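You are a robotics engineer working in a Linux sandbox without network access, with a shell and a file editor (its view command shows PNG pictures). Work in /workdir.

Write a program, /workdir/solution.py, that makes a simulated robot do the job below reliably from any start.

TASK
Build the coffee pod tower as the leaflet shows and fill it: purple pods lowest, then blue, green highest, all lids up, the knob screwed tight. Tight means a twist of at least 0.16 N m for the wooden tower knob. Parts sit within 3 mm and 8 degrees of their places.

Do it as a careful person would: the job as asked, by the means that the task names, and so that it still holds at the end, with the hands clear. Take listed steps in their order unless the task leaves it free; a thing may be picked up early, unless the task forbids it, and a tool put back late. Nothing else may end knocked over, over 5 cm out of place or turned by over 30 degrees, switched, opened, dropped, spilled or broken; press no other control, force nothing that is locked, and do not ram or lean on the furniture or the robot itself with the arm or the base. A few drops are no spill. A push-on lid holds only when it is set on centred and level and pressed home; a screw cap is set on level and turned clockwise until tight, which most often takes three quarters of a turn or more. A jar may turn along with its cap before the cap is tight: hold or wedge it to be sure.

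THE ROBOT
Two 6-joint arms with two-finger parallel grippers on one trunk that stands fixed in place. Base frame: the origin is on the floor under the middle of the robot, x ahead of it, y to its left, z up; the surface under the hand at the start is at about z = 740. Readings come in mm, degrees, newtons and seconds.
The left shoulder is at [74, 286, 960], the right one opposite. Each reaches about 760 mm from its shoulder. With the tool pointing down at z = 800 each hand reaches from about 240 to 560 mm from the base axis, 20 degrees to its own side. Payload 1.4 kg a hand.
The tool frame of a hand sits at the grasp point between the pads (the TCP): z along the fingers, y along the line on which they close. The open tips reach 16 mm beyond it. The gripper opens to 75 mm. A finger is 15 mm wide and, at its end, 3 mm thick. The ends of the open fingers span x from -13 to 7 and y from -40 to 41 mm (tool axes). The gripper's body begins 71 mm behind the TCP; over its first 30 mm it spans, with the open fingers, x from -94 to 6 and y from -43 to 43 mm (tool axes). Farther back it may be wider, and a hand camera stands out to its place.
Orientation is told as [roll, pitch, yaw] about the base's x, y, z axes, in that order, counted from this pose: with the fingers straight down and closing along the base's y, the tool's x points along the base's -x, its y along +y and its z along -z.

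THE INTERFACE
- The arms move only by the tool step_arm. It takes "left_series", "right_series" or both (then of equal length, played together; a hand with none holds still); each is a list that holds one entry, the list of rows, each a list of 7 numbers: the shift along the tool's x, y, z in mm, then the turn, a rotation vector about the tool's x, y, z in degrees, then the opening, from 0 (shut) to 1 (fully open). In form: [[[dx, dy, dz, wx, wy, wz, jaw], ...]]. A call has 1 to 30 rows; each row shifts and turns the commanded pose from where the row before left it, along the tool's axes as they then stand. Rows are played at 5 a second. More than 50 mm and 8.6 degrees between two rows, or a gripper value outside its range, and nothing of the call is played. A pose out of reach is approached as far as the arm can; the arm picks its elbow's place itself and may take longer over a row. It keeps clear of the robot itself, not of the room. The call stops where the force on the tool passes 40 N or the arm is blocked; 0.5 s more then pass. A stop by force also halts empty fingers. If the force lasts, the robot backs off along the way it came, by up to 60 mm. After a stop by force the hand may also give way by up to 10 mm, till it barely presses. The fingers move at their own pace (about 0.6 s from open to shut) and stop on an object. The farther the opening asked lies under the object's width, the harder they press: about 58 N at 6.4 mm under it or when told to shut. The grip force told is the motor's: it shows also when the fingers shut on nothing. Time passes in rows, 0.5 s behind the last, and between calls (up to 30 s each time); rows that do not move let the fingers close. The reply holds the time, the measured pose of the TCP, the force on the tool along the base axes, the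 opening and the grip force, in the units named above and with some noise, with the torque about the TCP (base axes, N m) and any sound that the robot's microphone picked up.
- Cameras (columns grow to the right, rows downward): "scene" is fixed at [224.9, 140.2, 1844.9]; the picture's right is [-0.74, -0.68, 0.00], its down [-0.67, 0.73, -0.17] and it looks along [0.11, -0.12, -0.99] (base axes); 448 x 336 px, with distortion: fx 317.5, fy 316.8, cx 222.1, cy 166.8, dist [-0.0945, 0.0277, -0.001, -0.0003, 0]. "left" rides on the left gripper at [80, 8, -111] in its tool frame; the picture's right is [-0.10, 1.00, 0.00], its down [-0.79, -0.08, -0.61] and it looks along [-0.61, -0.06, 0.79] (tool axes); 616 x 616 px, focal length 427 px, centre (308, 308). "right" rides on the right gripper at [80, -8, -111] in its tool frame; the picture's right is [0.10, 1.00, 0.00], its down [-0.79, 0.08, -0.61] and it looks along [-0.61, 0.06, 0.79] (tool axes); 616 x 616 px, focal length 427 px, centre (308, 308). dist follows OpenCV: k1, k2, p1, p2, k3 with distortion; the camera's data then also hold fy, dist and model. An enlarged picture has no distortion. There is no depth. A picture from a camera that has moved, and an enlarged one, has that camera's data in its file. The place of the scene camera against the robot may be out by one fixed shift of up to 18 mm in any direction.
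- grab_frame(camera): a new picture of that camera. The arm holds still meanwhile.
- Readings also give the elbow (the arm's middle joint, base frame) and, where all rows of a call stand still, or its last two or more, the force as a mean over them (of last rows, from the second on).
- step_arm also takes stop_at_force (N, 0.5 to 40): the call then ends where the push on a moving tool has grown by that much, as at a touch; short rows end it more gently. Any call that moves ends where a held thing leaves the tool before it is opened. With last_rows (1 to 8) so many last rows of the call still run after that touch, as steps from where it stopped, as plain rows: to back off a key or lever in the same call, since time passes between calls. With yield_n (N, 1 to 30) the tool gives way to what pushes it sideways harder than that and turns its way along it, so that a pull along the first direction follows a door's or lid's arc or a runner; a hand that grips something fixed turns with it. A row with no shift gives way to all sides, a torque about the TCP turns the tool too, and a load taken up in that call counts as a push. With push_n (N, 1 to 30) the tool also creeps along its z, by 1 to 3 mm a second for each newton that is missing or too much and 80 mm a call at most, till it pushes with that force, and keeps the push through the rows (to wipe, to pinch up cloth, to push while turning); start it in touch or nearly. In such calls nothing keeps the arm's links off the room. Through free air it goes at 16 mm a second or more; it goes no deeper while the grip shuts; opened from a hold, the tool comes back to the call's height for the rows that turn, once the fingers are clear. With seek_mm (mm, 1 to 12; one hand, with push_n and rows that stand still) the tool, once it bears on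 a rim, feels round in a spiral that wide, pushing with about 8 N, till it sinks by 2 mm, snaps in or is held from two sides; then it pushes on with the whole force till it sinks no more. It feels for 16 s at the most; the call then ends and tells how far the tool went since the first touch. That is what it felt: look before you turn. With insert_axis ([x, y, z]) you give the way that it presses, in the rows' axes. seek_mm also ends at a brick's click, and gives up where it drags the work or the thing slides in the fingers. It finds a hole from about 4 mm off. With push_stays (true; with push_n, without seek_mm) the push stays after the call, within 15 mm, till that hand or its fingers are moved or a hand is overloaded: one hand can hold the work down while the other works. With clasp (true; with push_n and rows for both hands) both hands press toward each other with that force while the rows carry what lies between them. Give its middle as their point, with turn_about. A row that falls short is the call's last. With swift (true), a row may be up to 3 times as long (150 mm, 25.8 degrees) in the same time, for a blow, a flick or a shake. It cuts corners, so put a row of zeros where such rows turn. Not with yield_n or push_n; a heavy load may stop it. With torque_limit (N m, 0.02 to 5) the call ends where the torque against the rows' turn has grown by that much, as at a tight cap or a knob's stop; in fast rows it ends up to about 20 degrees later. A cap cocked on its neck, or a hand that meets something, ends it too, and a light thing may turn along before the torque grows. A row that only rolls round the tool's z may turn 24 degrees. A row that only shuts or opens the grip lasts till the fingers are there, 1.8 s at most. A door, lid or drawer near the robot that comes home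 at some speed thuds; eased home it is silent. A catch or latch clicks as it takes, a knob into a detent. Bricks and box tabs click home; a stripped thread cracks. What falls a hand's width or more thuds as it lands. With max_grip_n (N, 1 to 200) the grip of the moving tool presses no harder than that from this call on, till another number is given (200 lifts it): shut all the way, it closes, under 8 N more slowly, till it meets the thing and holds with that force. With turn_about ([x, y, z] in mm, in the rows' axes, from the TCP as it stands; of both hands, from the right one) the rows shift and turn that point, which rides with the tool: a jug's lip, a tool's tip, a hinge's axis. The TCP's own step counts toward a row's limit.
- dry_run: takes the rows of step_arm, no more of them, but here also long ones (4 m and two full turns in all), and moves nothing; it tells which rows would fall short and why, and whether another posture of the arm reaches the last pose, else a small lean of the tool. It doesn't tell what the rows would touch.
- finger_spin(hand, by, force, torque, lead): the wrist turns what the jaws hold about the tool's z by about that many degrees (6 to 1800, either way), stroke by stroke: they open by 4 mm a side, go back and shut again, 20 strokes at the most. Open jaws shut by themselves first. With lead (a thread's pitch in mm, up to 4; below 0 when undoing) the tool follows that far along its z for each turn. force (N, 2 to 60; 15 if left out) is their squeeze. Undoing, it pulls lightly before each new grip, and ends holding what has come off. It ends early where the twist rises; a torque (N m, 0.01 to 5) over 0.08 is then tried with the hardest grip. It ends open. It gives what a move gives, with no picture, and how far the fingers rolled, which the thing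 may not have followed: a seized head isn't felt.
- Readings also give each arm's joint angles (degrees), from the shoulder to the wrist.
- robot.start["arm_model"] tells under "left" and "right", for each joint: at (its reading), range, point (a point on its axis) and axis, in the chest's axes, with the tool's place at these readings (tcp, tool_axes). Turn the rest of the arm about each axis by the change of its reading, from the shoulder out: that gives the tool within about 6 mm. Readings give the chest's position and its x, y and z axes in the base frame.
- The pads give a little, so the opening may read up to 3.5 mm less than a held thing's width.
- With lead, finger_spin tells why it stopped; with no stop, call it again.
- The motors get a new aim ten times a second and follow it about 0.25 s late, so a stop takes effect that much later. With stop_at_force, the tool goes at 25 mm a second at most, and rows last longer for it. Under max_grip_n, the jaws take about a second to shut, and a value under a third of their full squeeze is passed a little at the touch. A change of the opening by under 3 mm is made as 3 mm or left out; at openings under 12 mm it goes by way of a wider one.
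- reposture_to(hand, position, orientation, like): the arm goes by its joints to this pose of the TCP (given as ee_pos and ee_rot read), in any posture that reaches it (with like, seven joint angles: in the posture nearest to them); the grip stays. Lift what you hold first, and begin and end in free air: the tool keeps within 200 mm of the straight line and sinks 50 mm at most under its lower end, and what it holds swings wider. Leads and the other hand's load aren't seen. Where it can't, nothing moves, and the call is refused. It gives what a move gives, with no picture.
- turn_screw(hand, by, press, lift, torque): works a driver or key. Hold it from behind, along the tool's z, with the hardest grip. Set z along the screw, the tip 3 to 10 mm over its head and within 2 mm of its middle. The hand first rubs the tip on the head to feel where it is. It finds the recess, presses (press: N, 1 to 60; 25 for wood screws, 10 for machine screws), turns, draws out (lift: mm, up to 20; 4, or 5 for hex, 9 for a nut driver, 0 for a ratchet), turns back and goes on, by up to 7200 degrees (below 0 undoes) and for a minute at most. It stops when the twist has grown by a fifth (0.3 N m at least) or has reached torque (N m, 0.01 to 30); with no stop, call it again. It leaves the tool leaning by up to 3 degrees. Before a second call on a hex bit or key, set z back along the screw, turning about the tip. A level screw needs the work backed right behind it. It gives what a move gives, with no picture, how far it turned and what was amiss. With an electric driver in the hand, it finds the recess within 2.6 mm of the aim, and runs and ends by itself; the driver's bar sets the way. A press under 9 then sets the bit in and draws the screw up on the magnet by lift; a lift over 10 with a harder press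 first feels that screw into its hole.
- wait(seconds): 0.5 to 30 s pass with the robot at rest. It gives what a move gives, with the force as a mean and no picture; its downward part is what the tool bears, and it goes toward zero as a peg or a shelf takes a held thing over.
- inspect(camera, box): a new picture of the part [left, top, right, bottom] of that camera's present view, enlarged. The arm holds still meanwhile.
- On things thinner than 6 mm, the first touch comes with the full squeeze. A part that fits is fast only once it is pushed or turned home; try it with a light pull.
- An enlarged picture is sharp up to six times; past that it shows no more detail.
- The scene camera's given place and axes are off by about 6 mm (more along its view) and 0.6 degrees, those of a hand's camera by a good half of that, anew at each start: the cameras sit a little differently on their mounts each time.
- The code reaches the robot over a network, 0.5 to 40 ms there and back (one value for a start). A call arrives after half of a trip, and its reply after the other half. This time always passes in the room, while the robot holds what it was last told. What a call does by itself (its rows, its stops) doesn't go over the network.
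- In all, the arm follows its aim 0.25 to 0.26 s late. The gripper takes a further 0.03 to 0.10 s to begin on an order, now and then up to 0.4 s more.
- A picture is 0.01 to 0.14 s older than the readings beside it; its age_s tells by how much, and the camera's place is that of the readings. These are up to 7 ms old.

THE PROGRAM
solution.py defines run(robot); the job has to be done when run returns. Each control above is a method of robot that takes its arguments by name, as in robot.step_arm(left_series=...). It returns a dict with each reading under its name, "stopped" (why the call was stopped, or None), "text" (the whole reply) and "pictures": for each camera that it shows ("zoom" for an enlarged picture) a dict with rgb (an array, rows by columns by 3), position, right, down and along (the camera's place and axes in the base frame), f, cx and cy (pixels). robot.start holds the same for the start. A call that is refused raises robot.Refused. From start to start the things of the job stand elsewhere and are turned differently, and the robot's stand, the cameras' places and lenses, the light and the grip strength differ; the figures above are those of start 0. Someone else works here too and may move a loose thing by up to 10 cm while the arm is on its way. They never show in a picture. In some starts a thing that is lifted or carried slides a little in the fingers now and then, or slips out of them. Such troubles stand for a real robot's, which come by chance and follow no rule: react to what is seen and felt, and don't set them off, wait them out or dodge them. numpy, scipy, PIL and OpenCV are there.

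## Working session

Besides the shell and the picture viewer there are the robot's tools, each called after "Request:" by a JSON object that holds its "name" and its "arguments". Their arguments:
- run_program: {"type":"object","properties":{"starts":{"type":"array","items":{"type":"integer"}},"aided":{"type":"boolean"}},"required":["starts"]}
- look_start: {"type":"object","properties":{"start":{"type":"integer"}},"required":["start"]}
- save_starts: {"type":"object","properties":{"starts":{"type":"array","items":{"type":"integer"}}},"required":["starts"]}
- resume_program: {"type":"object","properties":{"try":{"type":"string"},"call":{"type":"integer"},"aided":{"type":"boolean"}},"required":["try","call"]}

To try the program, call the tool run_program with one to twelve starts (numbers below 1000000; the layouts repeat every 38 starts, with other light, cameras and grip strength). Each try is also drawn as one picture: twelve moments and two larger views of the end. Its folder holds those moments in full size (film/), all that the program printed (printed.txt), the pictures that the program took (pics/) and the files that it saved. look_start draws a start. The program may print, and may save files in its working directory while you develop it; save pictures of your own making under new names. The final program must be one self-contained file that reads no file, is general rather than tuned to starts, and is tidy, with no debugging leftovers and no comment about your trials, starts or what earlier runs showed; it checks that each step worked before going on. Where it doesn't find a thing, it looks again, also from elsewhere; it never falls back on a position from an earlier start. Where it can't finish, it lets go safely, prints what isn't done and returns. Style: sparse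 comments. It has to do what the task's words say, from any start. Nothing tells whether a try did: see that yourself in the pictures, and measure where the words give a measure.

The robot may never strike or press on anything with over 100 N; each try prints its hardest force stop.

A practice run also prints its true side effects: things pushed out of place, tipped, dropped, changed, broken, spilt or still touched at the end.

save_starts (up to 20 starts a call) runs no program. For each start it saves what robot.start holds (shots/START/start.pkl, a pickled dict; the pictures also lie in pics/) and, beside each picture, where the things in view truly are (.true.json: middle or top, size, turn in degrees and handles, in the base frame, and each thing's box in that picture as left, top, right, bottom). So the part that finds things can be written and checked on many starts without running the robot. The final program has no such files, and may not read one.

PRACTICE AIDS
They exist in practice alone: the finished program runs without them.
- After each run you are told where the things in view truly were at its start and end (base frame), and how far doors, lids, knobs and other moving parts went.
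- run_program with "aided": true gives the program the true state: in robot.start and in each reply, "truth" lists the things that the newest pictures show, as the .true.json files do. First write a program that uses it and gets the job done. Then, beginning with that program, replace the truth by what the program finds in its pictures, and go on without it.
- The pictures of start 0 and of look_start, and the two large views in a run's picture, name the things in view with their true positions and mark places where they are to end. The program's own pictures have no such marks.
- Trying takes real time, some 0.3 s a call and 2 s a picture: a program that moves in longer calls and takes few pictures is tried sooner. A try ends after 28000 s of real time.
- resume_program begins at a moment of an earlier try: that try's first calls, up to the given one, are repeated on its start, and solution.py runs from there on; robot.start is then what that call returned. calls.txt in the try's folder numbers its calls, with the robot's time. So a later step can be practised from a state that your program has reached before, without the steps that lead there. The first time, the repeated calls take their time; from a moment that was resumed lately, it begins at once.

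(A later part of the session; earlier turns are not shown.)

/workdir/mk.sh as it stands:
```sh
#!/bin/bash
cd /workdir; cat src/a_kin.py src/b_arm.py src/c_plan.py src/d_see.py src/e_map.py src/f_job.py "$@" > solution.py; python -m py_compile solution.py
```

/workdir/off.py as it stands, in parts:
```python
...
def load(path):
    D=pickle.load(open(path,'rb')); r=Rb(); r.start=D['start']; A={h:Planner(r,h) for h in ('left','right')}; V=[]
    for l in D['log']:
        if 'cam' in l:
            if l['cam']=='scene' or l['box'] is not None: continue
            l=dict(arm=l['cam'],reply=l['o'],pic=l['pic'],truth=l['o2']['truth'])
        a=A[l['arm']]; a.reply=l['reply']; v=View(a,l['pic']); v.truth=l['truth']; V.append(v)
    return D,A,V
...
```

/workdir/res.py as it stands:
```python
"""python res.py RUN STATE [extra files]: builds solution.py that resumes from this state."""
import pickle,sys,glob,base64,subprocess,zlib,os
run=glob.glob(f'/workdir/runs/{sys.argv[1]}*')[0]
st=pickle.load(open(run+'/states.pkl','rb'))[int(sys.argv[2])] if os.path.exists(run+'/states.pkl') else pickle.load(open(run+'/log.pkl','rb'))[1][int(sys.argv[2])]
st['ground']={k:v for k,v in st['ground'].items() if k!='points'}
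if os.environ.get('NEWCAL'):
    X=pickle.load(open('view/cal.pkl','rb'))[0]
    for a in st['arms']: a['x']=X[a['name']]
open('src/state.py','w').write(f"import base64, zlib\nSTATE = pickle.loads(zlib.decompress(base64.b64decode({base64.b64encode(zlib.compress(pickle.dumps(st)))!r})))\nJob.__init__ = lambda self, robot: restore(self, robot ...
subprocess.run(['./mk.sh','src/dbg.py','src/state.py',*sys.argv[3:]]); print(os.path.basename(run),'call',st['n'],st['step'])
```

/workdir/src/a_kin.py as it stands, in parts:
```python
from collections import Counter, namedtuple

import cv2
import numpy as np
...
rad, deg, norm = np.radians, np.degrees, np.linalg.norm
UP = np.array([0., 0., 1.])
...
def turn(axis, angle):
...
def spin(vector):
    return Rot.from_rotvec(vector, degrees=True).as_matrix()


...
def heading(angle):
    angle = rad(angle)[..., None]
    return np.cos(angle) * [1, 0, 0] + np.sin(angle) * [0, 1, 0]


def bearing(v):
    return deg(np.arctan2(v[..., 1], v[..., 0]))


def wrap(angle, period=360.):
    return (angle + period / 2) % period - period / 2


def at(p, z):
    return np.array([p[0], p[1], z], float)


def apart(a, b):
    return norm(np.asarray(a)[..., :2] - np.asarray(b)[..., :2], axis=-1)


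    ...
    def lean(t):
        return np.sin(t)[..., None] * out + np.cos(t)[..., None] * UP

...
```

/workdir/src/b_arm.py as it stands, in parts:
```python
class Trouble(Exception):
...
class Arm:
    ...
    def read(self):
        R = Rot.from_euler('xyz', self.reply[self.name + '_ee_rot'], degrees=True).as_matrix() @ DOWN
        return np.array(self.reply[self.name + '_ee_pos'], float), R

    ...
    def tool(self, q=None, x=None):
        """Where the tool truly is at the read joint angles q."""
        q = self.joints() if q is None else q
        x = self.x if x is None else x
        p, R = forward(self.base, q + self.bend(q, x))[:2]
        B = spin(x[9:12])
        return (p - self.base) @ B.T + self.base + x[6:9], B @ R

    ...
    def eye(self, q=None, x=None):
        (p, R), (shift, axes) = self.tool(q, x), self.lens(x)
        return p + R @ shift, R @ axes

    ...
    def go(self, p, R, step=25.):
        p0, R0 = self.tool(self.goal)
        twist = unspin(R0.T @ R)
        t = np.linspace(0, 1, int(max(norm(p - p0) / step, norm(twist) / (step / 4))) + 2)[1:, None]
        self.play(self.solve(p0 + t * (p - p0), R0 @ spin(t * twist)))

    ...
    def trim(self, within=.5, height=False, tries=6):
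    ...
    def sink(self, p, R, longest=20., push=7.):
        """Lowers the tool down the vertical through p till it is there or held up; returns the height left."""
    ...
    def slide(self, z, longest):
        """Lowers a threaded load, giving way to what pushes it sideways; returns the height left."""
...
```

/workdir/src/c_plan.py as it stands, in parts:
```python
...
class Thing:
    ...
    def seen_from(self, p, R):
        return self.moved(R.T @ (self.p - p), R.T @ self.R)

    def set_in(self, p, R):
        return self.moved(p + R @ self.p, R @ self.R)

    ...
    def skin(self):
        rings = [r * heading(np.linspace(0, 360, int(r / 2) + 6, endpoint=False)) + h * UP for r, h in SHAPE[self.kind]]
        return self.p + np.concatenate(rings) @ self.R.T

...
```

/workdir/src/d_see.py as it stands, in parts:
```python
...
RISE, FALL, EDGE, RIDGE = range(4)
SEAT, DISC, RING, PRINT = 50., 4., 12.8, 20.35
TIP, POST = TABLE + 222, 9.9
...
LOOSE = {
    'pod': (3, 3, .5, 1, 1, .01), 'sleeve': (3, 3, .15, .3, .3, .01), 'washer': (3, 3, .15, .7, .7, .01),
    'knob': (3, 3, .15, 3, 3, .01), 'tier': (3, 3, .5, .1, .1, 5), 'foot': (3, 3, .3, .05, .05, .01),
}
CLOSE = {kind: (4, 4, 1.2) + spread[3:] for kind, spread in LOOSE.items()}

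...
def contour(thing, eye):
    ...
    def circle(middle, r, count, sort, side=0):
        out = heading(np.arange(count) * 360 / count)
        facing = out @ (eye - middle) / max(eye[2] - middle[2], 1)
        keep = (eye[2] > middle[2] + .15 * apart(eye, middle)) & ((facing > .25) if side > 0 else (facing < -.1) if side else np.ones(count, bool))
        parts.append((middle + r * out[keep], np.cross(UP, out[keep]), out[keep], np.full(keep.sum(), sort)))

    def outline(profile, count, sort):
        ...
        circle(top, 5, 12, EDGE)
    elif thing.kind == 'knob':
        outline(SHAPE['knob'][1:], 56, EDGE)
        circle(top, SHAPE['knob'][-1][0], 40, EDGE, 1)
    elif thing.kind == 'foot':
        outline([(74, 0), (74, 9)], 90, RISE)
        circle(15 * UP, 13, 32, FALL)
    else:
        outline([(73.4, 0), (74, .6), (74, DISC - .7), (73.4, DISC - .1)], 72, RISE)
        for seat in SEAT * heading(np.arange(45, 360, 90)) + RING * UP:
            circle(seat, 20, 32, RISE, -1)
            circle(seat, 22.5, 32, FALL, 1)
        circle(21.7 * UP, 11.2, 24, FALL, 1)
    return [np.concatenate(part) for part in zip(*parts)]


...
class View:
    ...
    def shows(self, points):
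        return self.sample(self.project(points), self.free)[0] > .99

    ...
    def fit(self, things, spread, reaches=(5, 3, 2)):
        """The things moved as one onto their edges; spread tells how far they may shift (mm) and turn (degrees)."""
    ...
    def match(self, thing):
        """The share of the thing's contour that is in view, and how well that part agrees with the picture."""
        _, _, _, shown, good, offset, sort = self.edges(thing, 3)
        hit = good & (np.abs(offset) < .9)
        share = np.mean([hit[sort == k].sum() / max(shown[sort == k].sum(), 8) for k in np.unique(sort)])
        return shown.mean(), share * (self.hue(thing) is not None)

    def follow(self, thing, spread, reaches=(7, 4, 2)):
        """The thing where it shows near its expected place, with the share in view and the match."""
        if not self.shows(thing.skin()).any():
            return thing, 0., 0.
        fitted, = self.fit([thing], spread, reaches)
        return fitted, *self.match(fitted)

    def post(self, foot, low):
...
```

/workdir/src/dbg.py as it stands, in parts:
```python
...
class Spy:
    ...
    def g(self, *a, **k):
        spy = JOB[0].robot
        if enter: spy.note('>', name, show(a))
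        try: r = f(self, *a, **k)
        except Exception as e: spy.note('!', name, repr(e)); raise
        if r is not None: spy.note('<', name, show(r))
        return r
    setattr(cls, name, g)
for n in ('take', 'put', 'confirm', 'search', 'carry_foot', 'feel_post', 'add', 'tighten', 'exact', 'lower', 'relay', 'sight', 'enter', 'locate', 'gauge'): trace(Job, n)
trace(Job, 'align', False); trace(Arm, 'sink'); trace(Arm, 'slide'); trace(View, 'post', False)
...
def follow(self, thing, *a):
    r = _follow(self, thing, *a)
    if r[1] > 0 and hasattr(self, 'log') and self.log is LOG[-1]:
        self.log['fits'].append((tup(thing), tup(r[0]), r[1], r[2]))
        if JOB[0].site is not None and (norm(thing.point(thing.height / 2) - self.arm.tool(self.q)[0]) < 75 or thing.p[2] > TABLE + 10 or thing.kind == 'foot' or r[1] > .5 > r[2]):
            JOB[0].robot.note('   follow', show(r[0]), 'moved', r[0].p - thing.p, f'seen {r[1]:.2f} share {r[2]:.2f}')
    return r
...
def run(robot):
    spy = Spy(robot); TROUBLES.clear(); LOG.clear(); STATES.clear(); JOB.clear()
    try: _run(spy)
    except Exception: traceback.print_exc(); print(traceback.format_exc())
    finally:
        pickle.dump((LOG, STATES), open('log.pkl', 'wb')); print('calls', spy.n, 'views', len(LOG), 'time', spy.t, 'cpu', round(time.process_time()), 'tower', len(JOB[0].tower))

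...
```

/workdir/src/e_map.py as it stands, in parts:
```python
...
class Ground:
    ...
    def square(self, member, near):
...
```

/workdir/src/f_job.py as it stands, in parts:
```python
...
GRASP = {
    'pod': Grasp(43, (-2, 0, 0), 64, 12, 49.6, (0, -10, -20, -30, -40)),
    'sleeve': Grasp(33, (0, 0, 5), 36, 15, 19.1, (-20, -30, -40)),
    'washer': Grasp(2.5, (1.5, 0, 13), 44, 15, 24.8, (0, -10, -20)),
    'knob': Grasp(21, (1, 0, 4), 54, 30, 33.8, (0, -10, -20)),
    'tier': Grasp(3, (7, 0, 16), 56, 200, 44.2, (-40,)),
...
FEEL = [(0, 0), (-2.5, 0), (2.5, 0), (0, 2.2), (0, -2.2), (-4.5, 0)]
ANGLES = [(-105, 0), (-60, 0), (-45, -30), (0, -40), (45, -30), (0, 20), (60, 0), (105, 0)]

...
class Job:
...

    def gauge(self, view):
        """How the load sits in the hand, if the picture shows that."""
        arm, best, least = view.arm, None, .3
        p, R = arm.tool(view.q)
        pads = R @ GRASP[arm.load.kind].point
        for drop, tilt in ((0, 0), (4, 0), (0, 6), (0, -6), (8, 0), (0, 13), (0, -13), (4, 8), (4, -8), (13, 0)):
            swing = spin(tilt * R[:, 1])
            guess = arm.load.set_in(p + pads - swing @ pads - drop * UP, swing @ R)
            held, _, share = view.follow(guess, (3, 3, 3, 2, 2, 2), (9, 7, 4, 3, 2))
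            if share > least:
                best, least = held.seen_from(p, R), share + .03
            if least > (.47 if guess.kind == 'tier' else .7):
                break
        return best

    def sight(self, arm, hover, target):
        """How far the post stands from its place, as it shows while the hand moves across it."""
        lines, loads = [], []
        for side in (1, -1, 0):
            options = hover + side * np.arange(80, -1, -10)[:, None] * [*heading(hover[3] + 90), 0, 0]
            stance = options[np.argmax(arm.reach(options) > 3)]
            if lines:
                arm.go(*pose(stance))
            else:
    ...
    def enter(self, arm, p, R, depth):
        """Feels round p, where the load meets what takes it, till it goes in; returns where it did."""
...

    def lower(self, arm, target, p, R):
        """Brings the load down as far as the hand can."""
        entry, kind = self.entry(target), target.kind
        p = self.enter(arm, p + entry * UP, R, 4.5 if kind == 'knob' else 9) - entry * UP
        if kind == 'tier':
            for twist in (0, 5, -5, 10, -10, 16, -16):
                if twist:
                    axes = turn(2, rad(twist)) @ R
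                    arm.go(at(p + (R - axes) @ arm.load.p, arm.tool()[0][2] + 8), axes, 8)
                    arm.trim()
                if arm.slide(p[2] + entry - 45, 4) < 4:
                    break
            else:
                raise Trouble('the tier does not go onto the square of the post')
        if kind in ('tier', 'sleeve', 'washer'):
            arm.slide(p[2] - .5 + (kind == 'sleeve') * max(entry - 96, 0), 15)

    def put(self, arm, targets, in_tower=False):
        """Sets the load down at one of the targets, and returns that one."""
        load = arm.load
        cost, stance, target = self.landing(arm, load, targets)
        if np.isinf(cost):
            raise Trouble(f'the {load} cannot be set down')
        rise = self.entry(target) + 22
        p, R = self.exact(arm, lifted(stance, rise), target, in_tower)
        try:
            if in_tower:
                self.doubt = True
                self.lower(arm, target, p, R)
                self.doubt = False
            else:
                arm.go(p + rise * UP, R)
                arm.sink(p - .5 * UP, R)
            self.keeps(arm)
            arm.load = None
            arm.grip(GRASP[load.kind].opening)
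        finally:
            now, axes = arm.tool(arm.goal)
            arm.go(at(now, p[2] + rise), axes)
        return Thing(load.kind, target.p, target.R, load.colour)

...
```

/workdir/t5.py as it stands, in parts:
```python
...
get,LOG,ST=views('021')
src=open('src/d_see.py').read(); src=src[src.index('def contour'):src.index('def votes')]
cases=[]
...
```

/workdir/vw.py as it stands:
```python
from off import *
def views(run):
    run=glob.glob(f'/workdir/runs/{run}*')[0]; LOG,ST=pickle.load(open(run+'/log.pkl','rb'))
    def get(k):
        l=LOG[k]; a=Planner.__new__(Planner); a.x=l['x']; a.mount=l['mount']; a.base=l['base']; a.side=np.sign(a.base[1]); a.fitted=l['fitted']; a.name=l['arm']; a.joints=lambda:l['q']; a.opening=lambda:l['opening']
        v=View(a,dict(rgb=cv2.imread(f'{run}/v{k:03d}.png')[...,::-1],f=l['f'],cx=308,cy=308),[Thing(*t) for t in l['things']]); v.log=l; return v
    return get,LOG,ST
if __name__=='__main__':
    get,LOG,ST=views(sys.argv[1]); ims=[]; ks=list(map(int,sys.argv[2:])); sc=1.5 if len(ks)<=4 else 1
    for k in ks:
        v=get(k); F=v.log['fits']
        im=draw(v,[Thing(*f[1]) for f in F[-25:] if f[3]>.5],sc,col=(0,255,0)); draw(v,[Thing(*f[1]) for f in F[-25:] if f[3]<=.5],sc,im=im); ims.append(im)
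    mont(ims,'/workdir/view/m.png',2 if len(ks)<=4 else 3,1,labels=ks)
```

```bash
cd /workdir && python - <<'EOF'
s=open('src/d_see.py').read()
old=s[s.index("        outline([(73.4, 0), (74, .6)"):s.index("    return [np.concatenate(part) for part in zip(*parts)]")]
new='''        outline([(73.4, 0), (74, .6), (74, DISC - .6), (73.4, DISC)], 90, RISE)
        rings = SEAT * heading(np.arange(45, 360, 90))
        for seat in rings:
            circle(seat + RING * UP, 20, 36, RISE, -1)
            circle(seat + 13.2 * UP, 22.9, 30, FALL, 1)
            circle(seat + 3.8 * UP, 22.9, 30, RISE, 1)
            flanks(seat, 22.9, np.linspace(5.5, 10.5, 5))
        circle(21.5 * UP, 11.05, 24, FALL, 1)
        flanks(0 * UP, 10.8, np.linspace(6, 19, 8))
        parts = [np.concatenate(part) for part in zip(*parts)]
        points, free = parts[0], True
        sight = eye - points
        for middle, r, h in [(seat, 22.9, 13.6) for seat in rings] + [(0 * UP, 11, 22.4)]:
            t = ((middle - points)[:, :2] * sight[:, :2]).sum(1) / apart(eye, points) ** 2
            t = np.clip(t, 0, np.maximum(h - points[:, 2], 0) / sight[:, 2])
            free &= (apart(points + t[:, None] * sight, middle) > r + 1.2) | (apart(points, middle) < r + .1)
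        return [part[free] for part in parts]
'''
s=s.replace(old,new)
s=s.replace('''        facing = out @ (eye - middle) / max(eye[2] - middle[2], 1)
        keep = (eye[2] > middle[2] + .15 * apart(eye, middle)) & ((facing > .25) if side > 0 else (facing < -.1) if side else np.ones(count, bool))
        parts.append((middle + r * out[keep], np.cross(UP, out[keep]), out[keep], np.full(keep.sum(), sort)))
''','''        facing = out @ (eye - middle) / max(eye[2] - middle[2], apart(eye, middle))
        keep = (eye[2] > middle[2] + .15 * apart(eye, middle)) & ((facing > .25) if side > 0 else (facing < -.12) if side else np.ones(count, bool))
        parts.append((middle + r * out[keep], np.cross(UP, out[keep]), out[keep], np.full(keep.sum(), sort)))

    def flanks(middle, r, heights):
        if apart(eye, middle) > max(eye[2], 2 * r):
            out = np.repeat(heading(bearing(eye - middle) + deg(np.arccos(r / apart(eye, middle))) * np.array([1, -1])), len(heights), 0)
            parts.append((middle + r * out + np.tile(heights, 2)[:, None] * UP, 0 * out + UP, out, np.full(len(out), RISE)))
''')
s=s.replace("SEAT, DISC, RING, PRINT = 50., 4., 12.8, 20.35","SEAT, DISC, RING, PRINT = 50.1, 4., 12.8, 20.35")
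s=s.replace('''    def follow(self, thing, spread, reaches=(7, 4, 2)):
        """The thing where it shows near its expected place, with the share in view and the match."""
        if not self.shows(thing.skin()).any():
            return thing, 0., 0.
        fitted, = self.fit([thing], spread, reaches)
        return fitted, *self.match(fitted)
''','''    def follow(self, thing, spread, tries=((7, 4, 2), (15, 11, 7, 4, 3, 2))):
        """The thing where it shows near its expected place, with the share in view and the match."""
        results = [(thing, 0., 0.)]
        for reaches in tries:
            if results[-1][2] < .7 and self.shows(thing.skin()).any():
                fitted, = self.fit([thing], spread, reaches)
                results.append((fitted, *self.match(fitted)))
        return max(results[::-1], key=lambda result: result[2])
''')
s=s.replace("CLOSE = {kind: (4, 4, 1.2) + spread[3:] for kind, spread in LOOSE.items()}","CLOSE = {kind: (4, 4, 1.5) + spread[3:] for kind, spread in LOOSE.items()} | {'tier': (4, 4, 2, .4, .4, 4)}")
open('src/d_see.py','w').write(s)

s=open('src/f_job.py').read()
a=s.index('    def gauge('); b=s.index('    def sight(')
s=s[:a]+'''    def gauge(self, view):
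        """How the load sits in the hand, if the picture shows that."""
        arm, best, least = view.arm, None, .42
        p, R = arm.tool(view.q)
        pads = R @ GRASP[arm.load.kind].point
        for drop, tilt, yaw in SLIPS:
            if least < .68 and (arm.load.kind == 'tier' or not yaw):
                swing = turn(2, rad(yaw)) @ spin(tilt * R[:, 1])
                guess = arm.load.set_in(p + pads - swing @ pads - drop * UP, swing @ R)
                held, _, share = view.follow(guess, (3, 3, 3, 2, 2, 2), [(5, 3, 2), (10, 7, 4, 3, 2)])
                if share > least:
                    best, least = held.seen_from(p, R), share + .02
        return best

'''+s[b:]
s=s.replace('''ANGLES = [''','''# How a load may have sunk, tipped and turned in the fingers.
SLIPS = [(0, 0, 0), (0, 0, 2.5), (0, 0, -2.5), (4, 0, 0), (0, 6, 0), (0, -6, 0), (8, 0, 0), (0, 13, 0), (0, -13, 0), (4, 8, 0), (4, -8, 0), (13, 0, 0)]
ANGLES = [''')
a=s.index('    def lower('); b=s.index('    def put(')
s=s[:a]+'''    def square(self, arm, p, R, taper):
        """Works the tier over the post's taper, keeping each small shift or twist that lets it sink deeper."""
        side = at(R[:, 1], 0)
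        moves = cycle([(-1.7, 0, 0), (1.7, 0, 0), (0, 0, 4), (0, 0, -4), (0, 1.4, 0), (0, -1.4, 0)])
        move, best, least = np.zeros(3), np.zeros(3), np.inf
        for k in range(15):
            out, across, twist = best + move
            axes = turn(2, rad(twist)) @ R
            q = p + out * np.cross(side, UP) + across * side + (R - axes) @ arm.load.p
            if k:
                arm.go(at(q, taper + 13), axes, 8)
            arm.sink(at(q, taper + 4), axes)
            arm.trim(.4)
            left = arm.sink(at(q, taper - 14), axes, 3, 4)
            if left < 3:
                return
            if left < least - .8:
                best, least = best + move, left
                if k:
                    continue
            move = np.array(next(moves))
        raise Trouble('the tier does not go onto the square of the post')

    def lower(self, arm, target, p, R):
        """Brings the load down as far as the hand can."""
        entry, kind = self.entry(target), target.kind
        p = self.enter(arm, p + entry * UP, R, 4.5 if kind == 'knob' else 9) - entry * UP
        if kind == 'tier':
            self.square(arm, p, R, p[2] + entry - 20)
        if kind in ('tier', 'sleeve', 'washer'):
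            arm.slide(p[2] - .5 + (kind == 'sleeve') * max(entry - 96, 0), 15)

'''+s[b:]
open('src/f_job.py','w').write(s)
s=open('src/a_kin.py').read()
s=s.replace("from collections import Counter, namedtuple\n","from collections import Counter, namedtuple\nfrom itertools import cycle\n")
open('src/a_kin.py','w').write(s)
s=open('src/dbg.py').read()
s=s.replace("'locate', 'gauge')","'locate', 'gauge', 'square')").replace("traceback.print_exc(); print(traceback.format_exc())","print(traceback.format_exc()[-900:])")
open('src/dbg.py','w').write(s)
EOF
cat > t12.py <<'EOF'
from vw import *
for run,ks in (('023',(0,3,4,5,6,7,8,12,13,14,15)),('022',(0,1,2,3,5,7,9,12,13,16,17))):
    get,LOG,ST=views(run)
    for k in ks:
        v=get(k); F=[f for f in v.log['fits'] if f[0][0]=='tier' and f[2]>.6]
        for f in F[:1]:
            t=Thing(*f[0]); t0=time.time()
            if v.log['held']:
                v.arm.load=t.seen_from(*v.arm.tool(v.q)); g=Job.gauge(None,v)
                if not g: print(run,k,'none'); continue
                f=g.set_in(*v.arm.tool(v.q))
            else: f=v.follow(t,CLOSE['tier'])[0]
            tr=min((x for x in v.log['truth'] if 'tier' in x['name']),key=lambda x:norm(np.array(x['centre'])-f.p))
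            print(run,k,v.log['held'],'moved',f.p-t.p,'true-fit',np.array(tr['centre'])-[0,0,11]-f.p,'yaw %.1f'%wrap(tr['yaw']-bearing(f.R[:,0]),90),'lean %.1f'%f.lean(),tr['tilt'],'match',np.round(v.match(f),2),'%.2fs'%(time.time()-t0))
EOF
OMP_NUM_THREADS=1 python t12.py
```

```text
023 0 False moved [-0.26  0.02  0.14] true-fit [ 8.53 -7.01  0.55] yaw -0.1 lean 0.1 0 match [0.74 0.88] 0.04s
023 3 False moved [-2.04 -0.13 -0.15] true-fit [10.31 -6.85  0.84] yaw -0.0 lean 0.2 0 match [0.83 0.98] 0.03s
023 4 False moved [-1.31 -1.83  0.29] true-fit [11.67 -5.02  0.49] yaw 0.1 lean 0.1 0 match [0.99 0.9 ] 0.04s
023 5 True moved [-0.42  0.21 -1.  ] true-fit [10.17 -5.49 -3.3 ] yaw -0.3 lean 0.9 1 match [0.62 0.72] 0.04s
023 6 True moved [-0.36  0.22 -1.09] true-fit [10.29 -3.2  -1.64] yaw -0.8 lean 0.5 0 match [0.62 0.73] 0.04s
023 7 True moved [-0.37  0.22 -1.11] true-fit [ 8.59 -4.93 -1.95] yaw -0.1 lean 0.7 1 match [0.62 0.72] 0.04s
023 8 True moved [ 1.74 -0.95  2.7 ] true-fit [ 8.54 -7.34  0.75] yaw 0.3 lean 4.0 4 match [0.61 0.67] 0.14s
023 12 False moved [ 4.84 -1.91 -0.36] true-fit [ 6.16 -5.09  0.36] yaw -0.3 lean 0.1 0 match [0.82 0.95] 0.08s
023 13 False moved [-3.7   0.7  -0.57] true-fit [ 9.97 -5.84  0.91] yaw -0.1 lean 0.3 0 match [0.98 0.84] 0.04s
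023 15 False moved [ 1.47 -1.17 -0.58] true-fit [ 6.23 -4.88  0.25] yaw -0.3 lean 0.1 0 match [0.84 0.91] 0.03s
022 0 False moved [-1.69  0.43  0.02] true-fit [ 9.96 -7.42  0.66] yaw -0.1 lean 0.1 0 match [0.82 0.96] 0.03s
022 1 False moved [-1.76  0.47  0.11] true-fit [11.79 -7.9   0.48] yaw -0.0 lean 0.3 0 match [1.   0.83] 0.04s
022 2 True moved [-0.05 -0.78 -0.81] true-fit [ 8.07 -5.32 -2.47] yaw -0.8 lean 0.5 1 match [0.65 0.72] 0.04s
022 3 True moved [-0.41  0.37 -0.24] true-fit [ 8.55 -7.32 -1.29] yaw -0.8 lean 0.4 0 match [0.65 0.71] 0.04s
022 5 True moved [-0.32  0.3  -0.22] true-fit [ 7.72 -5.7  -2.81] yaw -0.5 lean 0.3 0 match [0.65 0.68] 0.10s
022 7 True moved [-0.68 -0.2  -0.27] true-fit [ 9.11 -4.4  -2.63] yaw -0.6 lean 0.9 1 match [0.65 0.7 ] 0.04s
022 9 True moved [-0.2   0.67 -0.27] true-fit [ 6.77 -7.23 -0.13] yaw -0.6 lean 1.3 1 match [0.65 0.68] 0.09s
022 12 True moved [-0.18 -0.29 -0.52] true-fit [ 7.87 -5.98 -2.1 ] yaw -0.8 lean 1.1 1 match [0.65 0.68] 0.09s
022 13 True moved [ 0.47 -0.7  -0.86] true-fit [ 7.48 -6.45 -2.4 ] yaw -0.5 lean 1.6 2 match [0.66 0.67] 0.09s
022 16 True moved [-0.57 -0.79  7.67] true-fit [ 7.01 -5.7  -2.66] yaw -0.8 lean 8.0 8 match [0.62 0.63] 0.95s
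022 17 True moved [-0.96 -4.72  4.52] true-fit [ 8.3  -5.26 -2.51] yaw -0.2 lean 7.5 8 match [0.62 0.66] 1.06s
```

```bash
cd /workdir && NEWCAL=1 python res.py 021 1
```

```text
021_start1 call 240 ('g', ('tier',))
```

Request:
{"name": "resume_program", "arguments": {"try": "021_start1", "call": 240, "aided": true}}

```text
start 1: the program ran to its end; ended at 516 s after 139 calls; force stops 0; side effects: tower purple b is still touched; picture: runs/024_start1/film.png
truly, at the start (base frame, mm): pod tower foot middle [527.0, 85.0, 851.0], turned -94.0 degrees; black tier middle [549.0, 445.0, 755.0], turned -92.0 degrees; purple pod middle [357.0, -59.0, 766.0], turned -90.0 degrees; purple pod middle [436.0, -138.0, 766.0], turned -20.0 degrees; purple pod middle [436.0, -296.0, 766.0], turned 50.0 degrees; purple pod middle [530.0, -230.0, 766.0], turned 82.0 degrees; chrome sleeve middle [593.0, -87.0, 764.0], turned -90.0 degrees; black tier middle [542.0, 273.0, 755.0], turned -92.0 degrees; blue pod middle [357.0, -217.0, 766.0], turned -65.0 degrees; blue pod middle [436.0, -59.0, 766.0], turned 5.0 degrees; blue pod middle [515.0, -138.0, 766.0], turned 75.0 degrees; blue pod middle [583.0, -362.0, 762.0], turned -170.0 degrees; chrome sleeve middle [474.0, -363.0, 760.0], turned -49.0 degrees; black tier middle [370.0, 280.0, 755.0], turned -92.0 degrees; green pod middle [357.0, -138.0, 766.0], turned -40.0 degrees; green pod middle [357.0, -296.0, 766.0], turned 30.0 degrees
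truly, at the end (base frame, mm): pod tower foot middle [363.0, 91.0, 851.0], turned -125.0 degrees; black tier middle [549.0, 445.0, 755.0], turned -92.0 degrees; purple pod middle [412.0, 98.0, 782.0], turned -57.0 degrees; purple pod middle [306.0, 75.0, 817.0], turned -39.0 degrees; purple pod middle [436.0, -296.0, 766.0], turned 50.0 degrees; purple pod middle [530.0, -230.0, 766.0], turned 82.0 degrees; chrome sleeve middle [593.0, -87.0, 764.0], turned -90.0 degrees; black tier middle [363.0, 91.0, 767.0], turned -126.0 degrees; blue pod middle [357.0, -217.0, 766.0], turned -65.0 degrees; blue pod middle [436.0, -59.0, 766.0], turned 5.0 degrees; blue pod middle [515.0, -138.0, 766.0], turned 75.0 degrees; blue pod middle [583.0, -362.0, 762.0], turned -170.0 degrees; chrome sleeve middle [474.0, -363.0, 760.0], turned -49.0 degrees; black tier middle [393.0, 338.0, 755.0], turned -92.0 degrees; green pod middle [357.0, -138.0, 766.0], turned -40.0 degrees; green pod middle [357.0, -296.0, 766.0], turned 30.0 degrees
[state 0 tower 1 call 247 view 2] Trying again: the tier is not where it was
[state 3 tower 3 call 371 view 13] Trying again: out of reach
[state 4 tower 3 call 373 view 13] Trying again: out of reach
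[state 5 tower 3 call 375 view 13] Trying again: out of reach
[state 6 tower 3 call 376 view 13] Trying again: it found no way there; nothing moved
[state 7 tower 3 call 378 view 13] out of reach

    arm.travel(stance, self.solids())
    ~~~~~~~~~~^^^^^^^^^^^^^^^^^^^^^^^
  File "solution.py", line 496, in travel
    self.play(path)
    ~~~~~~~~~^^^^^^
  File "solution.py", line 190, in play
    raise Trouble(why)
<run_path>.Trouble: out of reach

During handling of the above exception, another exception occurred:

Traceback (most recent call last):
  File "solution.py", line 1794, in run
    try: _run(spy)
         ~~~~^^^^^
  File "solution.py", line 1708, in run
    job.work()
    ~~~~~~~~^^
  File "solution.py", line 1812, in resume
    def resume(self): self.build()
                      ~~~~~~~~~~^^
  File "solution.py", line 1688, in build
    self.step()
    ~~~~~~~~~^^
  File "solution.py", line 1782, in step
    if len(TROUBLES) > CAP: print(e); raise RuntimeError('debug cap')
                                      ^^^^^^^^^^^^^^^^^^^^^^^^^^^^^^^
RuntimeError: debug cap

calls 378 views 13 time 516.4 cpu 13 tower 3
```

```bash
cd /workdir; grep '##' runs/024_start1/spy.txt | grep -v '> sink\|> slide' | cut -c1-200 | head -150; tail -32 runs/024_start1/spy.txt | grep -v '##' | cut -c1-700
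```

```text
## STATE 0 tower 1 call 240 t 0 cpu 1
## > add (tier)
## > search (tier)
## > take (plan(6.5 left <tier [361.  285.6 744.3] lean 0.1 yaw -2.0> [-10.7 267.1 764.1  38.7 -40. ]))
## view 0 [ -4.7 297.7 831.    1.9 -10. ]
## view 1 [-10.6 265.9 814.5  38.7 -40. ]
##    follow <tier [360.7 287.2 743. ] lean 0.5 yaw -4.9> moved [ 0.8  0.8 -1.6] seen 0.99 share 0.07
## ! take Trouble('the tier is not where it was')
## ! add Trouble('the tier is not where it was')
## STATE 1 tower 1 call 247 t 384.0 cpu 2
## > add (tier)
## > search (tier)
## view 2 [ -6.4 287.6 900.8  33.8  -0. ]
## > take (plan(6.2 left <tier [533.7 280.  743.3] lean 0.0 yaw -1.7> [  2.3 437.9 763.1 -34.  -40. ]))
## view 3 [ -3.6 470.4 830.    1.2 -10. ]
## view 4 [  2.3 436.5 813.2 -34.3 -40. ]
## < sink -1.39
## > put (left, (<tier [355.3  95.5 756. ] lean 0.0 yaw 55.0>), True)
## > exact (left, [ 345.3  147.5 1002.4  295.2  -40.1], <tier [355.3  95.5 756. ] lean 0.0 yaw 55.0>, True)
## > sight (left, [ 345.3  147.5 1002.4  295.2  -40.1], <tier [355.3  95.5 756. ] lean 0.0 yaw 55.0>)
## view 5 [ -18.3  377.  1002.4  -46.5  -40.1]
## > gauge (view)
##    follow <tier [426.4 130.  981.7] lean 0.8 yaw -35.2> moved [-0.2 -0.6 -1.2] seen 0.65 share 0.70
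## < gauge <tier [-27.  -13.6  48.3] lean 139.7 yaw 143.4>
## < post ([ 1.  -0.1  0. ], -1.50)
## view 6 [ -41.2  283.3 1002.4  -23.6  -40.1]
## > gauge (view)
##    follow <tier [281.4  61.9 981.2] lean 1.0 yaw -35.5> moved [-0.2 -0.7 -1.2] seen 0.65 share 0.69
## < gauge <tier [-27.  -13.6  48.3] lean 139.7 yaw 143.4>
## < post ([ 0.7  0.7 -0. ], -0.50)
## view 7 [ -28.1  323.7 1002.4  -36.7  -40.1]
## > gauge (view)
##    follow <tier [353.8  95.8 981.4] lean 0.9 yaw -35.3> moved [ 0.  -0.8 -1.3] seen 0.65 share 0.71
## < gauge <tier [-27.1 -13.5  48.5] lean 139.7 yaw 143.2>
## < post ([ 1.   0.3 -0. ], 0.30)
## < sight [-0.4  1.1  0. ]
## < exact ([344.8 149.3 775.4], R)
## > lower (left, <tier [355.3  95.5 756. ] lean 0.0 yaw 55.0>, [344.8 149.3 775.4], R)
## > enter (left, [344.8 149.3 981.4], R, 9)
## < sink 0.73
## < sink -0.45
## < enter [344.8 149.3 981.4]
## > square (left, [344.8 149.3 775.4], R, 961.42)
## < sink 0.54
## < sink -0.74
## < slide 0.37
## < put <tier [355.3  95.5 756. ] lean 0.0 yaw 55.0>
## > confirm (left, <tier [355.3  95.5 756. ] lean 0.0 yaw 55.0>)
## view 8 [-36.7 284.6 921.8   2.  -20. ]
##    follow <tier [354.   95.4 758.4] lean 0.4 yaw 54.5> moved [-1.3 -0.1  2.4] seen 0.94 share 0.75
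## STATE 2 tower 2 call 319 t 447.4 cpu 4
## > add (purple pod)
## > search (purple pod)
## > take (plan(4.8 left <purple pod [350.  -53.3 743.9] lean 0.2 yaw -0.2> [-50.6 455.3 786.6   0.6 -10. ]))
## view 9 [-50.6 455.3 836.6   0.6 -10. ]
##    follow <purple pod [348.5 -55.  743.6] lean 0.3 yaw -0.2> moved [-1.5 -1.8 -0.3] seen 1.00 share 0.94
## < sink -2.64
## > put (left, (<pod [345.7 144.8 760. ] lean 0.0 yaw 0.0>, <pod [304.6  87.1 760. ] lean 0.0 yaw 0.0>, <pod [362.2  46.  760. ] lean 0.0 yaw 0.0>, <pod [403.4 103.7 760. ] lean 0.0 yaw 0.0>), True)
## > exact (left, [401.1 104.1 830.9 -20.  -10. ], <pod [403.4 103.7 760. ] lean 0.0 yaw 0.0>, True)
## view 10 [-29.9 393.5 830.9   9.9 -10. ]
## > gauge (view)
##    follow <purple pod [403.7 101.8 793.1] lean 2.3 yaw 30.0> moved [-0.3 -1.9  0.9] seen 0.80 share 0.77
## < gauge <purple pod [ 4.2 -1.5 38.9] lean 170.4 yaw 129.5>
## < align [ 0.2 -0.5  0.2]
## < exact ([401.5 104.1 799.3], R)
## > lower (left, <pod [403.4 103.7 760. ] lean 0.0 yaw 0.0>, [401.5 104.1 799.3], R)
## > enter (left, [401.5 104.1 808.3], R, 9)
## < sink -1.81
## < sink 0.57
## < enter [401.5 104.1 808.3]
## < put <purple pod [403.4 103.7 760. ] lean 0.0 yaw 0.0>
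## > confirm (left, <purple pod [403.4 103.7 760. ] lean 0.0 yaw 0.0>)
## view 11 [-29.8 393.9 830.4   9.9  -9.3]
## < align [0.7 0.  0.4]
##    follow <purple pod [403.6 102.8 760.5] lean 0.1 yaw 0.0> moved [-0.5 -0.9  0.1] seen 0.90 share 0.95
## STATE 3 tower 3 call 352 t 481.7 cpu 8
## > add (purple pod)
## > search (purple pod)
## > take (plan(6.1 right <purple pod [ 432.6 -132.5  743.8] lean 0.9 yaw -0.2> [ 24.2 406.6 785.5  15.8 -40. ]))
## view 12 [ 24.2 406.6 835.5  15.8 -40. ]
##    follow <purple pod [ 428.4 -133.2  744.3] lean 0.1 yaw -0.2> moved [-4.2 -0.7  0.6] seen 0.99 share 0.78
##    follow <green pod [514.2 -37.4 743.6] lean 0.3 yaw -0.1> moved [ 0.2  2.6 -0.4] seen 1.00 share 0.00
## < sink -0.11
## > put (right, (<pod [345.7 144.8 760. ] lean 0.0 yaw 0.0>, <pod [304.6  87.1 760. ] lean 0.0 yaw 0.0>, <pod [362.2  46.  760. ] lean 0.0 yaw 0.0>), True)
## > exact (right, [303.1  86.2 832.2  20.  -40.4], <pod [304.6  87.1 760. ] lean 0.0 yaw 0.0>, True)
## ! exact Trouble('out of reach')
## ! put Trouble('out of reach')
## ! add Trouble('out of reach')
## STATE 4 tower 3 call 371 t 510.7 cpu 12
## > add (purple pod)
## > put (right, (<pod [345.7 144.8 760. ] lean 0.0 yaw 0.0>, <pod [304.6  87.1 760. ] lean 0.0 yaw 0.0>, <pod [362.2  46.  760. ] lean 0.0 yaw 0.0>), True)
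## > exact (right, [303.1  86.2 832.2  20.  -40.4], <pod [304.6  87.1 760. ] lean 0.0 yaw 0.0>, True)
## ! exact Trouble('out of reach')
## ! put Trouble('out of reach')
## ! add Trouble('out of reach')
## STATE 5 tower 3 call 373 t 512.3 cpu 12
## > add (purple pod)
## > put (right, (<pod [345.7 144.8 760. ] lean 0.0 yaw 0.0>, <pod [304.6  87.1 760. ] lean 0.0 yaw 0.0>, <pod [362.2  46.  760. ] lean 0.0 yaw 0.0>), True)
## > exact (right, [303.1  86.2 832.2  20.  -40.4], <pod [304.6  87.1 760. ] lean 0.0 yaw 0.0>, True)
## ! exact Trouble('out of reach')
## ! put Trouble('out of reach')
## ! add Trouble('out of reach')
## STATE 6 tower 3 call 375 t 513.9 cpu 12
## > add (purple pod)
## > put (right, (<pod [345.7 144.8 760. ] lean 0.0 yaw 0.0>, <pod [304.6  87.1 760. ] lean 0.0 yaw 0.0>, <pod [362.2  46.  760. ] lean 0.0 yaw 0.0>), True)
## > exact (right, [303.1  86.2 832.2  20.  -40.4], <pod [304.6  87.1 760. ] lean 0.0 yaw 0.0>, True)
## ! exact Refused('it found no way there; nothing moved')
## ! put Refused('it found no way there; nothing moved')
## ! add Refused('it found no way there; nothing moved')
## STATE 7 tower 3 call 376 t 514.8 cpu 12
## > add (purple pod)
## > put (right, (<pod [345.7 144.8 760. ] lean 0.0 yaw 0.0>, <pod [304.6  87.1 760. ] lean 0.0 yaw 0.0>, <pod [362.2  46.  760. ] lean 0.0 yaw 0.0>), True)
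## > exact (right, [303.1  86.2 832.2  20.  -40.4], <pod [304.6  87.1 760. ] lean 0.0 yaw 0.0>, True)
## ! exact Trouble('out of reach')
## ! put Trouble('out of reach')
## ! add Trouble('out of reach')
372 step_arm r rows 2 [-4.6  5.7  9.2  0.5  0.1  0.1] jaw 0.00  t 511.6 F [-0.6, 0.5, 0.6] T -0.03 open 49.9 15.4 p [295.4  77.9 835.9] ["right hand out of reach, approached as far as the arm can: row 1 (row 1: the arm would meet the robot's body; short by 12.0 mm and 1.0 degrees)"]
373 reposture_to r rows 0  jaw 0.00 {'hand': 'right', 'position': [300.5, 83.5, 844.4], 'orientation': [2.8, -43.8, 15.2], 'like': [65.4, 26.6, 0.0, 110.9, 8.8, 119.9, 39.7]} t 512.3 F [0.3, -0.8, -0.5] T -0.01 open 49.9 15.4 p [295.4  77.9 835.9] 
374 step_arm r rows 2 [-4.5  5.5  9.5  0.5  0.1  0.1] jaw 0.00  t 513.2 F [0.1, 0.6, 0.8] T -0.04 open 49.9 15.3 p [295.9  77.7 835.8] ["right hand out of reach, approached as far as the arm can: row 1 (row 1: the arm would meet the robot's body; short by 10.0 mm and 0.0 degrees)"]
375 reposture_to r rows 0  jaw 0.00 {'hand': 'right', 'position': [301.0, 83.2, 844.3], 'orientation': [2.8, -43.8, 15.2], 'like': [65.3, 26.6, 0.0, 110.8, 8.9, 119.9, 39.7]} t 513.9 F [0.5, 0.3, -0.8] T 0.0 open 49.9 15.5 p [295.7  77.8 836.1] 
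376 step_arm r rows 2 [-4.3  5.9  9.2  0.5  0.1  0.1] jaw 0.00  t 514.8 F [-0.9, -2.7, 1.4] T 0.02 open 49.9 15.4 p [293.9  78.8 835.7] ["right hand out of reach, approached as far as the arm can: row 1 (row 1: the arm would meet the robot's body; short by 10.0 mm and 0.0 degrees)"]
377 step_arm r rows 2 [-5.6  4.1 10.2  0.7  0.1  0.2] jaw 0.00  t 515.7 F [-0.6, -0.1, -0.6] T -0.01 open 49.9 15.0 p [295.4  77.8 835.7] ["right hand out of reach, approached as far as the arm can: row 1 (row 1: the arm would meet the robot's body; short by 13.0 mm and 1.0 degrees)"]
378 reposture_to r rows 0  jaw 0.00 {'hand': 'right', 'position': [300.5, 83.3, 844.2], 'orientation': [2.8, -43.8, 15.2], 'like': [65.3, 26.6, 0.0, 110.8, 8.9, 119.9, 39.7]} t 516.4 F [-0.3, -0.6, -0.4] T 0.02 open 49.9 15.6 p [295.1  77.9 835.9] 
```

```bash
cd /workdir && ls runs/024_start1/film; grep -h "would meet" runs/*/spy.txt runs/*/printed.txt | cut -c1-330 | grep -o "row [0-9]*: the arm would meet[^;]*" | sed 's/row [0-9]*: //' | sort | uniq -c; sed -n '/^36[5-9] /p;/^37[01] /p' runs/024_start1/spy.txt | cut -c1-900; grep -l dry_run src/*.py
```

```text
00_376s.png
01_396s.png
02_396s.png
03_417s.png
04_440s.png
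05_440s.png
06_465s.png
07_465s.png
08_490s.png
09_516s.png
10_516s.png
11_516s.png
     28 the arm would meet the robot's body
365 step_arm r rows 1 [ 2.  -0.2  1.5  0.1  0.1  0. ] jaw 0.85  t 501.4 F [-0.2, -1.0, 1.0] T 0.03 open 64.2 0.1 p [ 428.1 -133.5  788.4] 
366 step_arm r rows 1 [ 2.  -0.   1.5  0.   0.  -0. ] jaw 0.85  t 502.1 F [0.3, -1.1, 2.8] T 0.05 open 64.2 0.1 p [ 427.1 -133.6  785.9] 
367 step_arm r rows 2 [0. 0. 0. 0. 0. 0.] jaw 0.00 {'max_grip_n': 12} t 504.1 F [0.5, -0.3, 0.0] T 0.01 open 49.9 15.5 p [ 427.2 -134.1  785.5] 
368 step_arm r rows 2 [0. 0. 0. 0. 0. 0.] jaw 0.00 {'max_grip_n': 12} t 505.0 F [0.2, -1.0, 0.1] T 0.02 open 49.9 15.7 p [ 427.2 -134.1  785.5] 
369 step_arm r rows 4 [-34.   -1.2 -38.9  -0.    0.1   0. ] jaw 0.00  t 506.3 F [1.6, 0.4, -2.1] T -0.01 open 49.9 15.4 p [ 423.7 -135.5  831.4] 
370 step_arm r rows 16 [  9.7 264.7  -5.9  11.3  -2.4  16.4] jaw 0.00  t 510.0 F [-1.4, -3.0, -0.6] T -0.02 open 49.9 15.7 p [295.6  77.8 835.6] ["right hand out of reach, approached as far as the arm can: row 15 (row 15: the arm would meet the robot's body; short by 10.0 mm and 0.0 degrees)"]
371 reposture_to r rows 0  jaw 0.00 {'hand': 'right', 'position': [300.7, 83.3, 844.1], 'orientation': [2.8, -43.8, 15.2], 'like': [65.3, 26.6, 0.0, 110.8, 8.9, 119.9, 39.7]} t 510.7 F [-0.3, 0.1, 0.0] T -0.05 open 49.9 15.5 p [295.4  78.  836. ] 
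src/e1.py
src/e4.py
```

View /workdir/runs/024_start1/film.png

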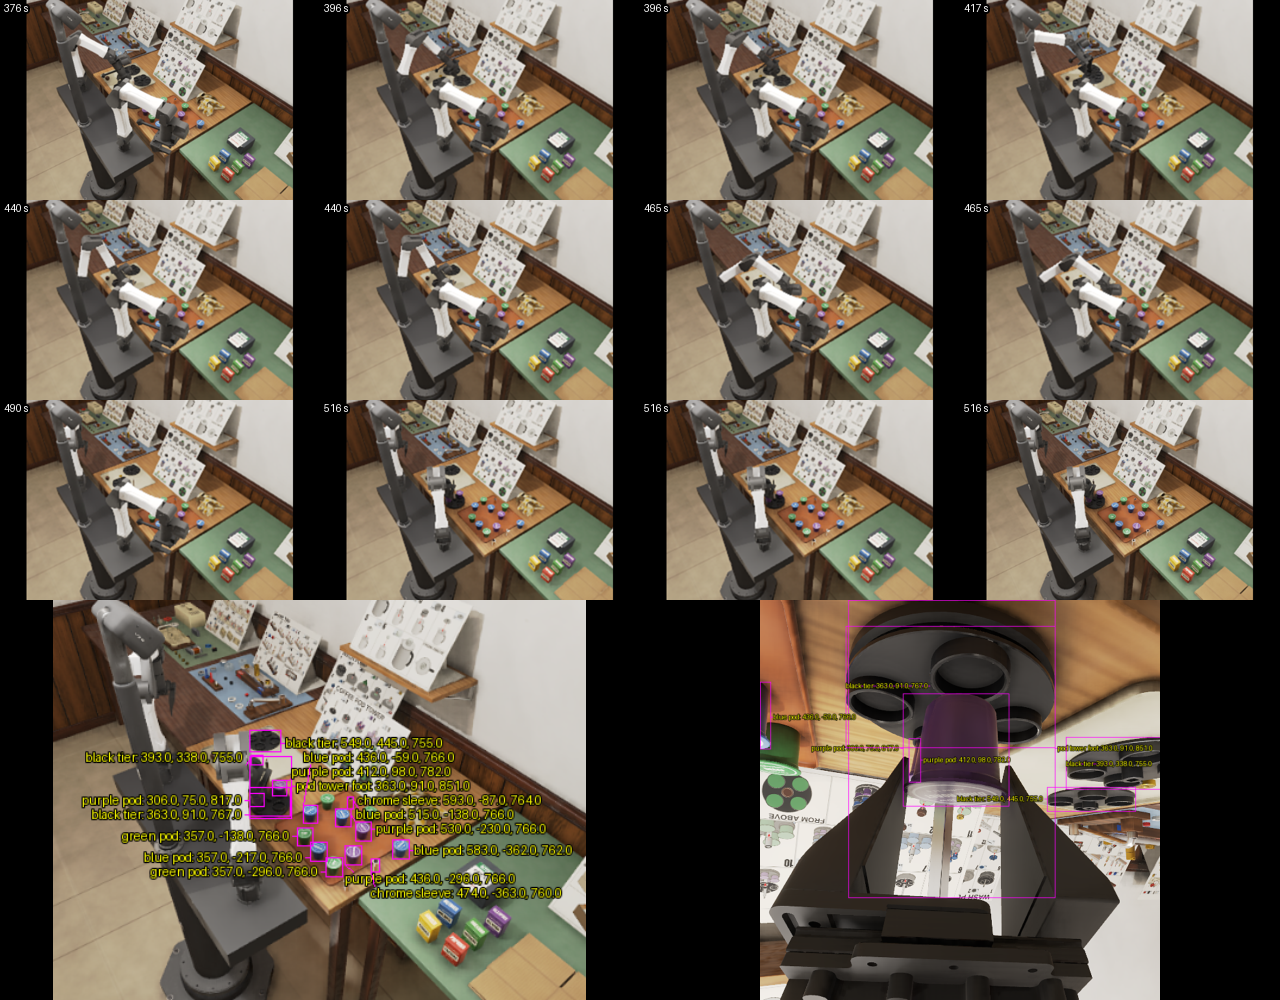

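```bash
cd /workdir && cat src/e4.py; grep -h "would meet" runs/*/printed.txt | head -5 | cut -c1-900; python - <<'EOF'
import pickle
s=pickle.load(open('/workdir/shots/1/start.pkl','rb')); print(s.keys()); print(s['arm_model']); print(s['chest position'])
import glob
for f in sorted(glob.glob('/workdir/shots/*/start.pkl'))[:12]:
    s=pickle.load(open(f,'rb')); print(f, s['chest position'], s['arm_model']['left']['point'][:2])
EOF
```

```text
def run(robot):
    robot=Spy(robot); L,Rt=setup(robot,0)
    s=np.array([211,458,810,0,-20.]); print(deg(L.solve(*pose(s))),deg(L.joints()))
    L.travel(s,[]); print(L.reply['text']); print(L.reply.keys())
    L.sent=L.read(); L.goal=L.joints()
    def dry(a,s):
        p0,R0=a.sent; p,R=forward(a.base,a.solve(*pose(s)))[:2]
        return robot.dry_run(**{a.name+'_series':[[[*(R0.T@(p-p0)).tolist(),*unspin(R0.T@R).tolist(),1.]]]})
    L.travel(L.unpolar([10,330,880,0,-10]),[]); print(L.reply['text'][:100])
    print({k:v for k,v in dry(L,L.unpolar([10,330,890,0,-10])).items()})
    for z in (790,880,1000):
      for tilt in (15,0,-20,-40):
        out=[]
        for psi in (0,-40,90):
            last=None
            for r in range(330,90,-20):
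                s=L.unpolar([10,r,z,psi,tilt])
                if L.reach(s)<1: 
                    if last: last=f'{r}lim'; break
                    continue
                t=dry(L,s)['text']; last='ok'
                if 'short' in t: last=f'{r}:'+t[t.find('(row'):][:50]; break
            out.append(last)
        print(z,tilt,out)
left hand out of reach, approached as far as the arm can: row 1 (row 1: the arm would meet the robot's body; short by 8.0 mm and 7.0 degrees)
790 15 ["110:(row 1: the arm would meet the robot's body; short", "130:(row 1: the arm would meet the robot's body; short", "170:(row 1: the arm would meet the robot's body; short"]
790 0 ["130:(row 1: the arm would meet the robot's body; short", "130:(row 1: the arm would meet the robot's body; short", "170:(row 1: the arm would meet the robot's body; short"]
790 -20 ["170:(row 1: the arm would meet the robot's body; short", "210:(row 1: the arm would meet the robot's body; short", "170:(row 1: the arm would meet the robot's body; short"]
790 -40 ["250:(row 1: the arm would meet the robot's body; short", "230:(row 1: the arm would meet the robot's body; short", '210lim']
dict_keys(['stopped', 'text', 'time', 'left_ee_pos', 'left_ee_rot', 'left_force', 'left_ft_torque', 'left_opening', 'left_gripper_force', 'left_joint angles', 'left_elbow', 'right_ee_pos', 'right_ee_rot', 'right_force', 'right_ft_torque', 'right_opening', 'right_gripper_force', 'right_joint angles', 'right_elbow', 'chest position', 'chest axes', 'pictures', 'arm_model'])
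{'left': {'at': [34.06, 20.83, 0.0, 82.85, 75.31, 89.67, 33.95], 'range': [[-148.0, 173.0], [-88.0, 118.0], [0.0, 0.0], [2.0, 175.0], [-88.0, 88.0], [2.0, 178.0], [-118.0, 118.0]], 'point': [[60.0, 300.0, -40.9], [76.6, 288.8, 0.0], [76.6, 288.8, 0.0], [154.3, 236.2, 246.7], [363.3, 94.9, 247.1], [397.1, 72.1, 173.8], [364.8, 93.7, 137.8]], 'axis': [[0.0, 0.0, -1.0], [0.56, 0.8285, 0.0], [0.0, 0.0, 0.0], [0.56, 0.8285, 0.0], [0.56, 0.8285, 0.0], [0.8283, -0.5599, 0.0176], [-0.0113, 0.0146, 0.9998]], 'slides': [False, False, False, False, False, False, False], 'tcp': [322.3, 91.9, 6.3], 'tool_axes': [[-0.9999, 0.0019, -0.0114], [0.0021, 0.9999, -0.0146], [0.0113, -0.0146, -0.9998]]}, 'right': {'at': [25.41, 6.12, 0.0, 95.89, 77.65, 89.65, 25.53], 'range': [[-148.0, 173.0], [-88.0, 118.0], [0.0, 0.0], [2.0, 175.0], [-88.0, 88.0], [2.0, 178.0], [-118.0, 118.0]], 'point': [[60.0, -300.0, -40.9], [78.1, -291.4, 0.0], [78.1, -291.4, 0.0], [103.5, -279.3, 262.5], [331.2, -171.1, 270.2], [367.3, -154.0, 196.4], [331.7, -170.7, 160.9]], 'axis': [[0.0, 0.0, 1.0], [-0.4291, 0.9033, 0.0], [0.0, 0.0, 0.0], [-0.4291, 0.9033, 0.0], [-0.4291, 0.9033, 0.0], [-0.9033, -0.4291, -0.0058], [0.0026, 0.0081, -1.0]], 'slides': [False, False, False, False, False, False, False], 'tcp': [288.1, -169.5, 29.8], 'tool_axes': [[-1.0, 0.0021, -0.0026], [0.0021, 1.0, 0.0081], [0.0026, 0.0081, -1.0]]}}
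[-0.2, 0.0, 960.1]
/workdir/shots/0/start.pkl [-0.0, 0.1, 960.0] [[60.0, 300.0, -40.9], [74.2, 286.0, 0.0]]
/workdir/shots/1/start.pkl [-0.2, 0.0, 960.1] [[60.0, 300.0, -40.9], [76.6, 288.8, 0.0]]
/workdir/shots/10/start.pkl [-0.1, -0.1, 960.2] [[60.0, 300.0, -40.9], [76.5, 311.3, 0.0]]
/workdir/shots/11/start.pkl [0.0, -0.1, 960.1] [[60.0, 300.0, -40.9], [77.6, 309.4, 0.0]]
/workdir/shots/12/start.pkl [0.0, -0.1, 960.1] [[60.0, 300.0, -40.9], [79.5, 295.6, 0.0]]
/workdir/shots/13/start.pkl [-0.1, -0.2, 959.9] [[60.0, 300.0, -40.9], [75.1, 286.9, 0.0]]
/workdir/shots/14/start.pkl [0.0, 0.1, 959.9] [[60.0, 300.0, -40.9], [78.0, 291.2, 0.0]]
/workdir/shots/15/start.pkl [0.0, -0.2, 959.9] [[60.0, 300.0, -40.9], [77.4, 290.2, 0.0]]
/workdir/shots/16/start.pkl [0.0, -0.0, 960.0] [[60.0, 300.0, -40.9], [77.9, 291.0, 0.0]]
/workdir/shots/17/start.pkl [-0.1, 0.1, 959.9] [[60.0, 300.0, -40.9], [79.0, 293.7, 0.0]]
/workdir/shots/18/start.pkl [-0.1, 0.1, 959.9] [[60.0, 300.0, -40.9], [76.5, 288.7, 0.0]]
/workdir/shots/19/start.pkl [-0.0, 0.1, 960.0] [[60.0, 300.0, -40.9], [78.9, 293.5, 0.0]]
```

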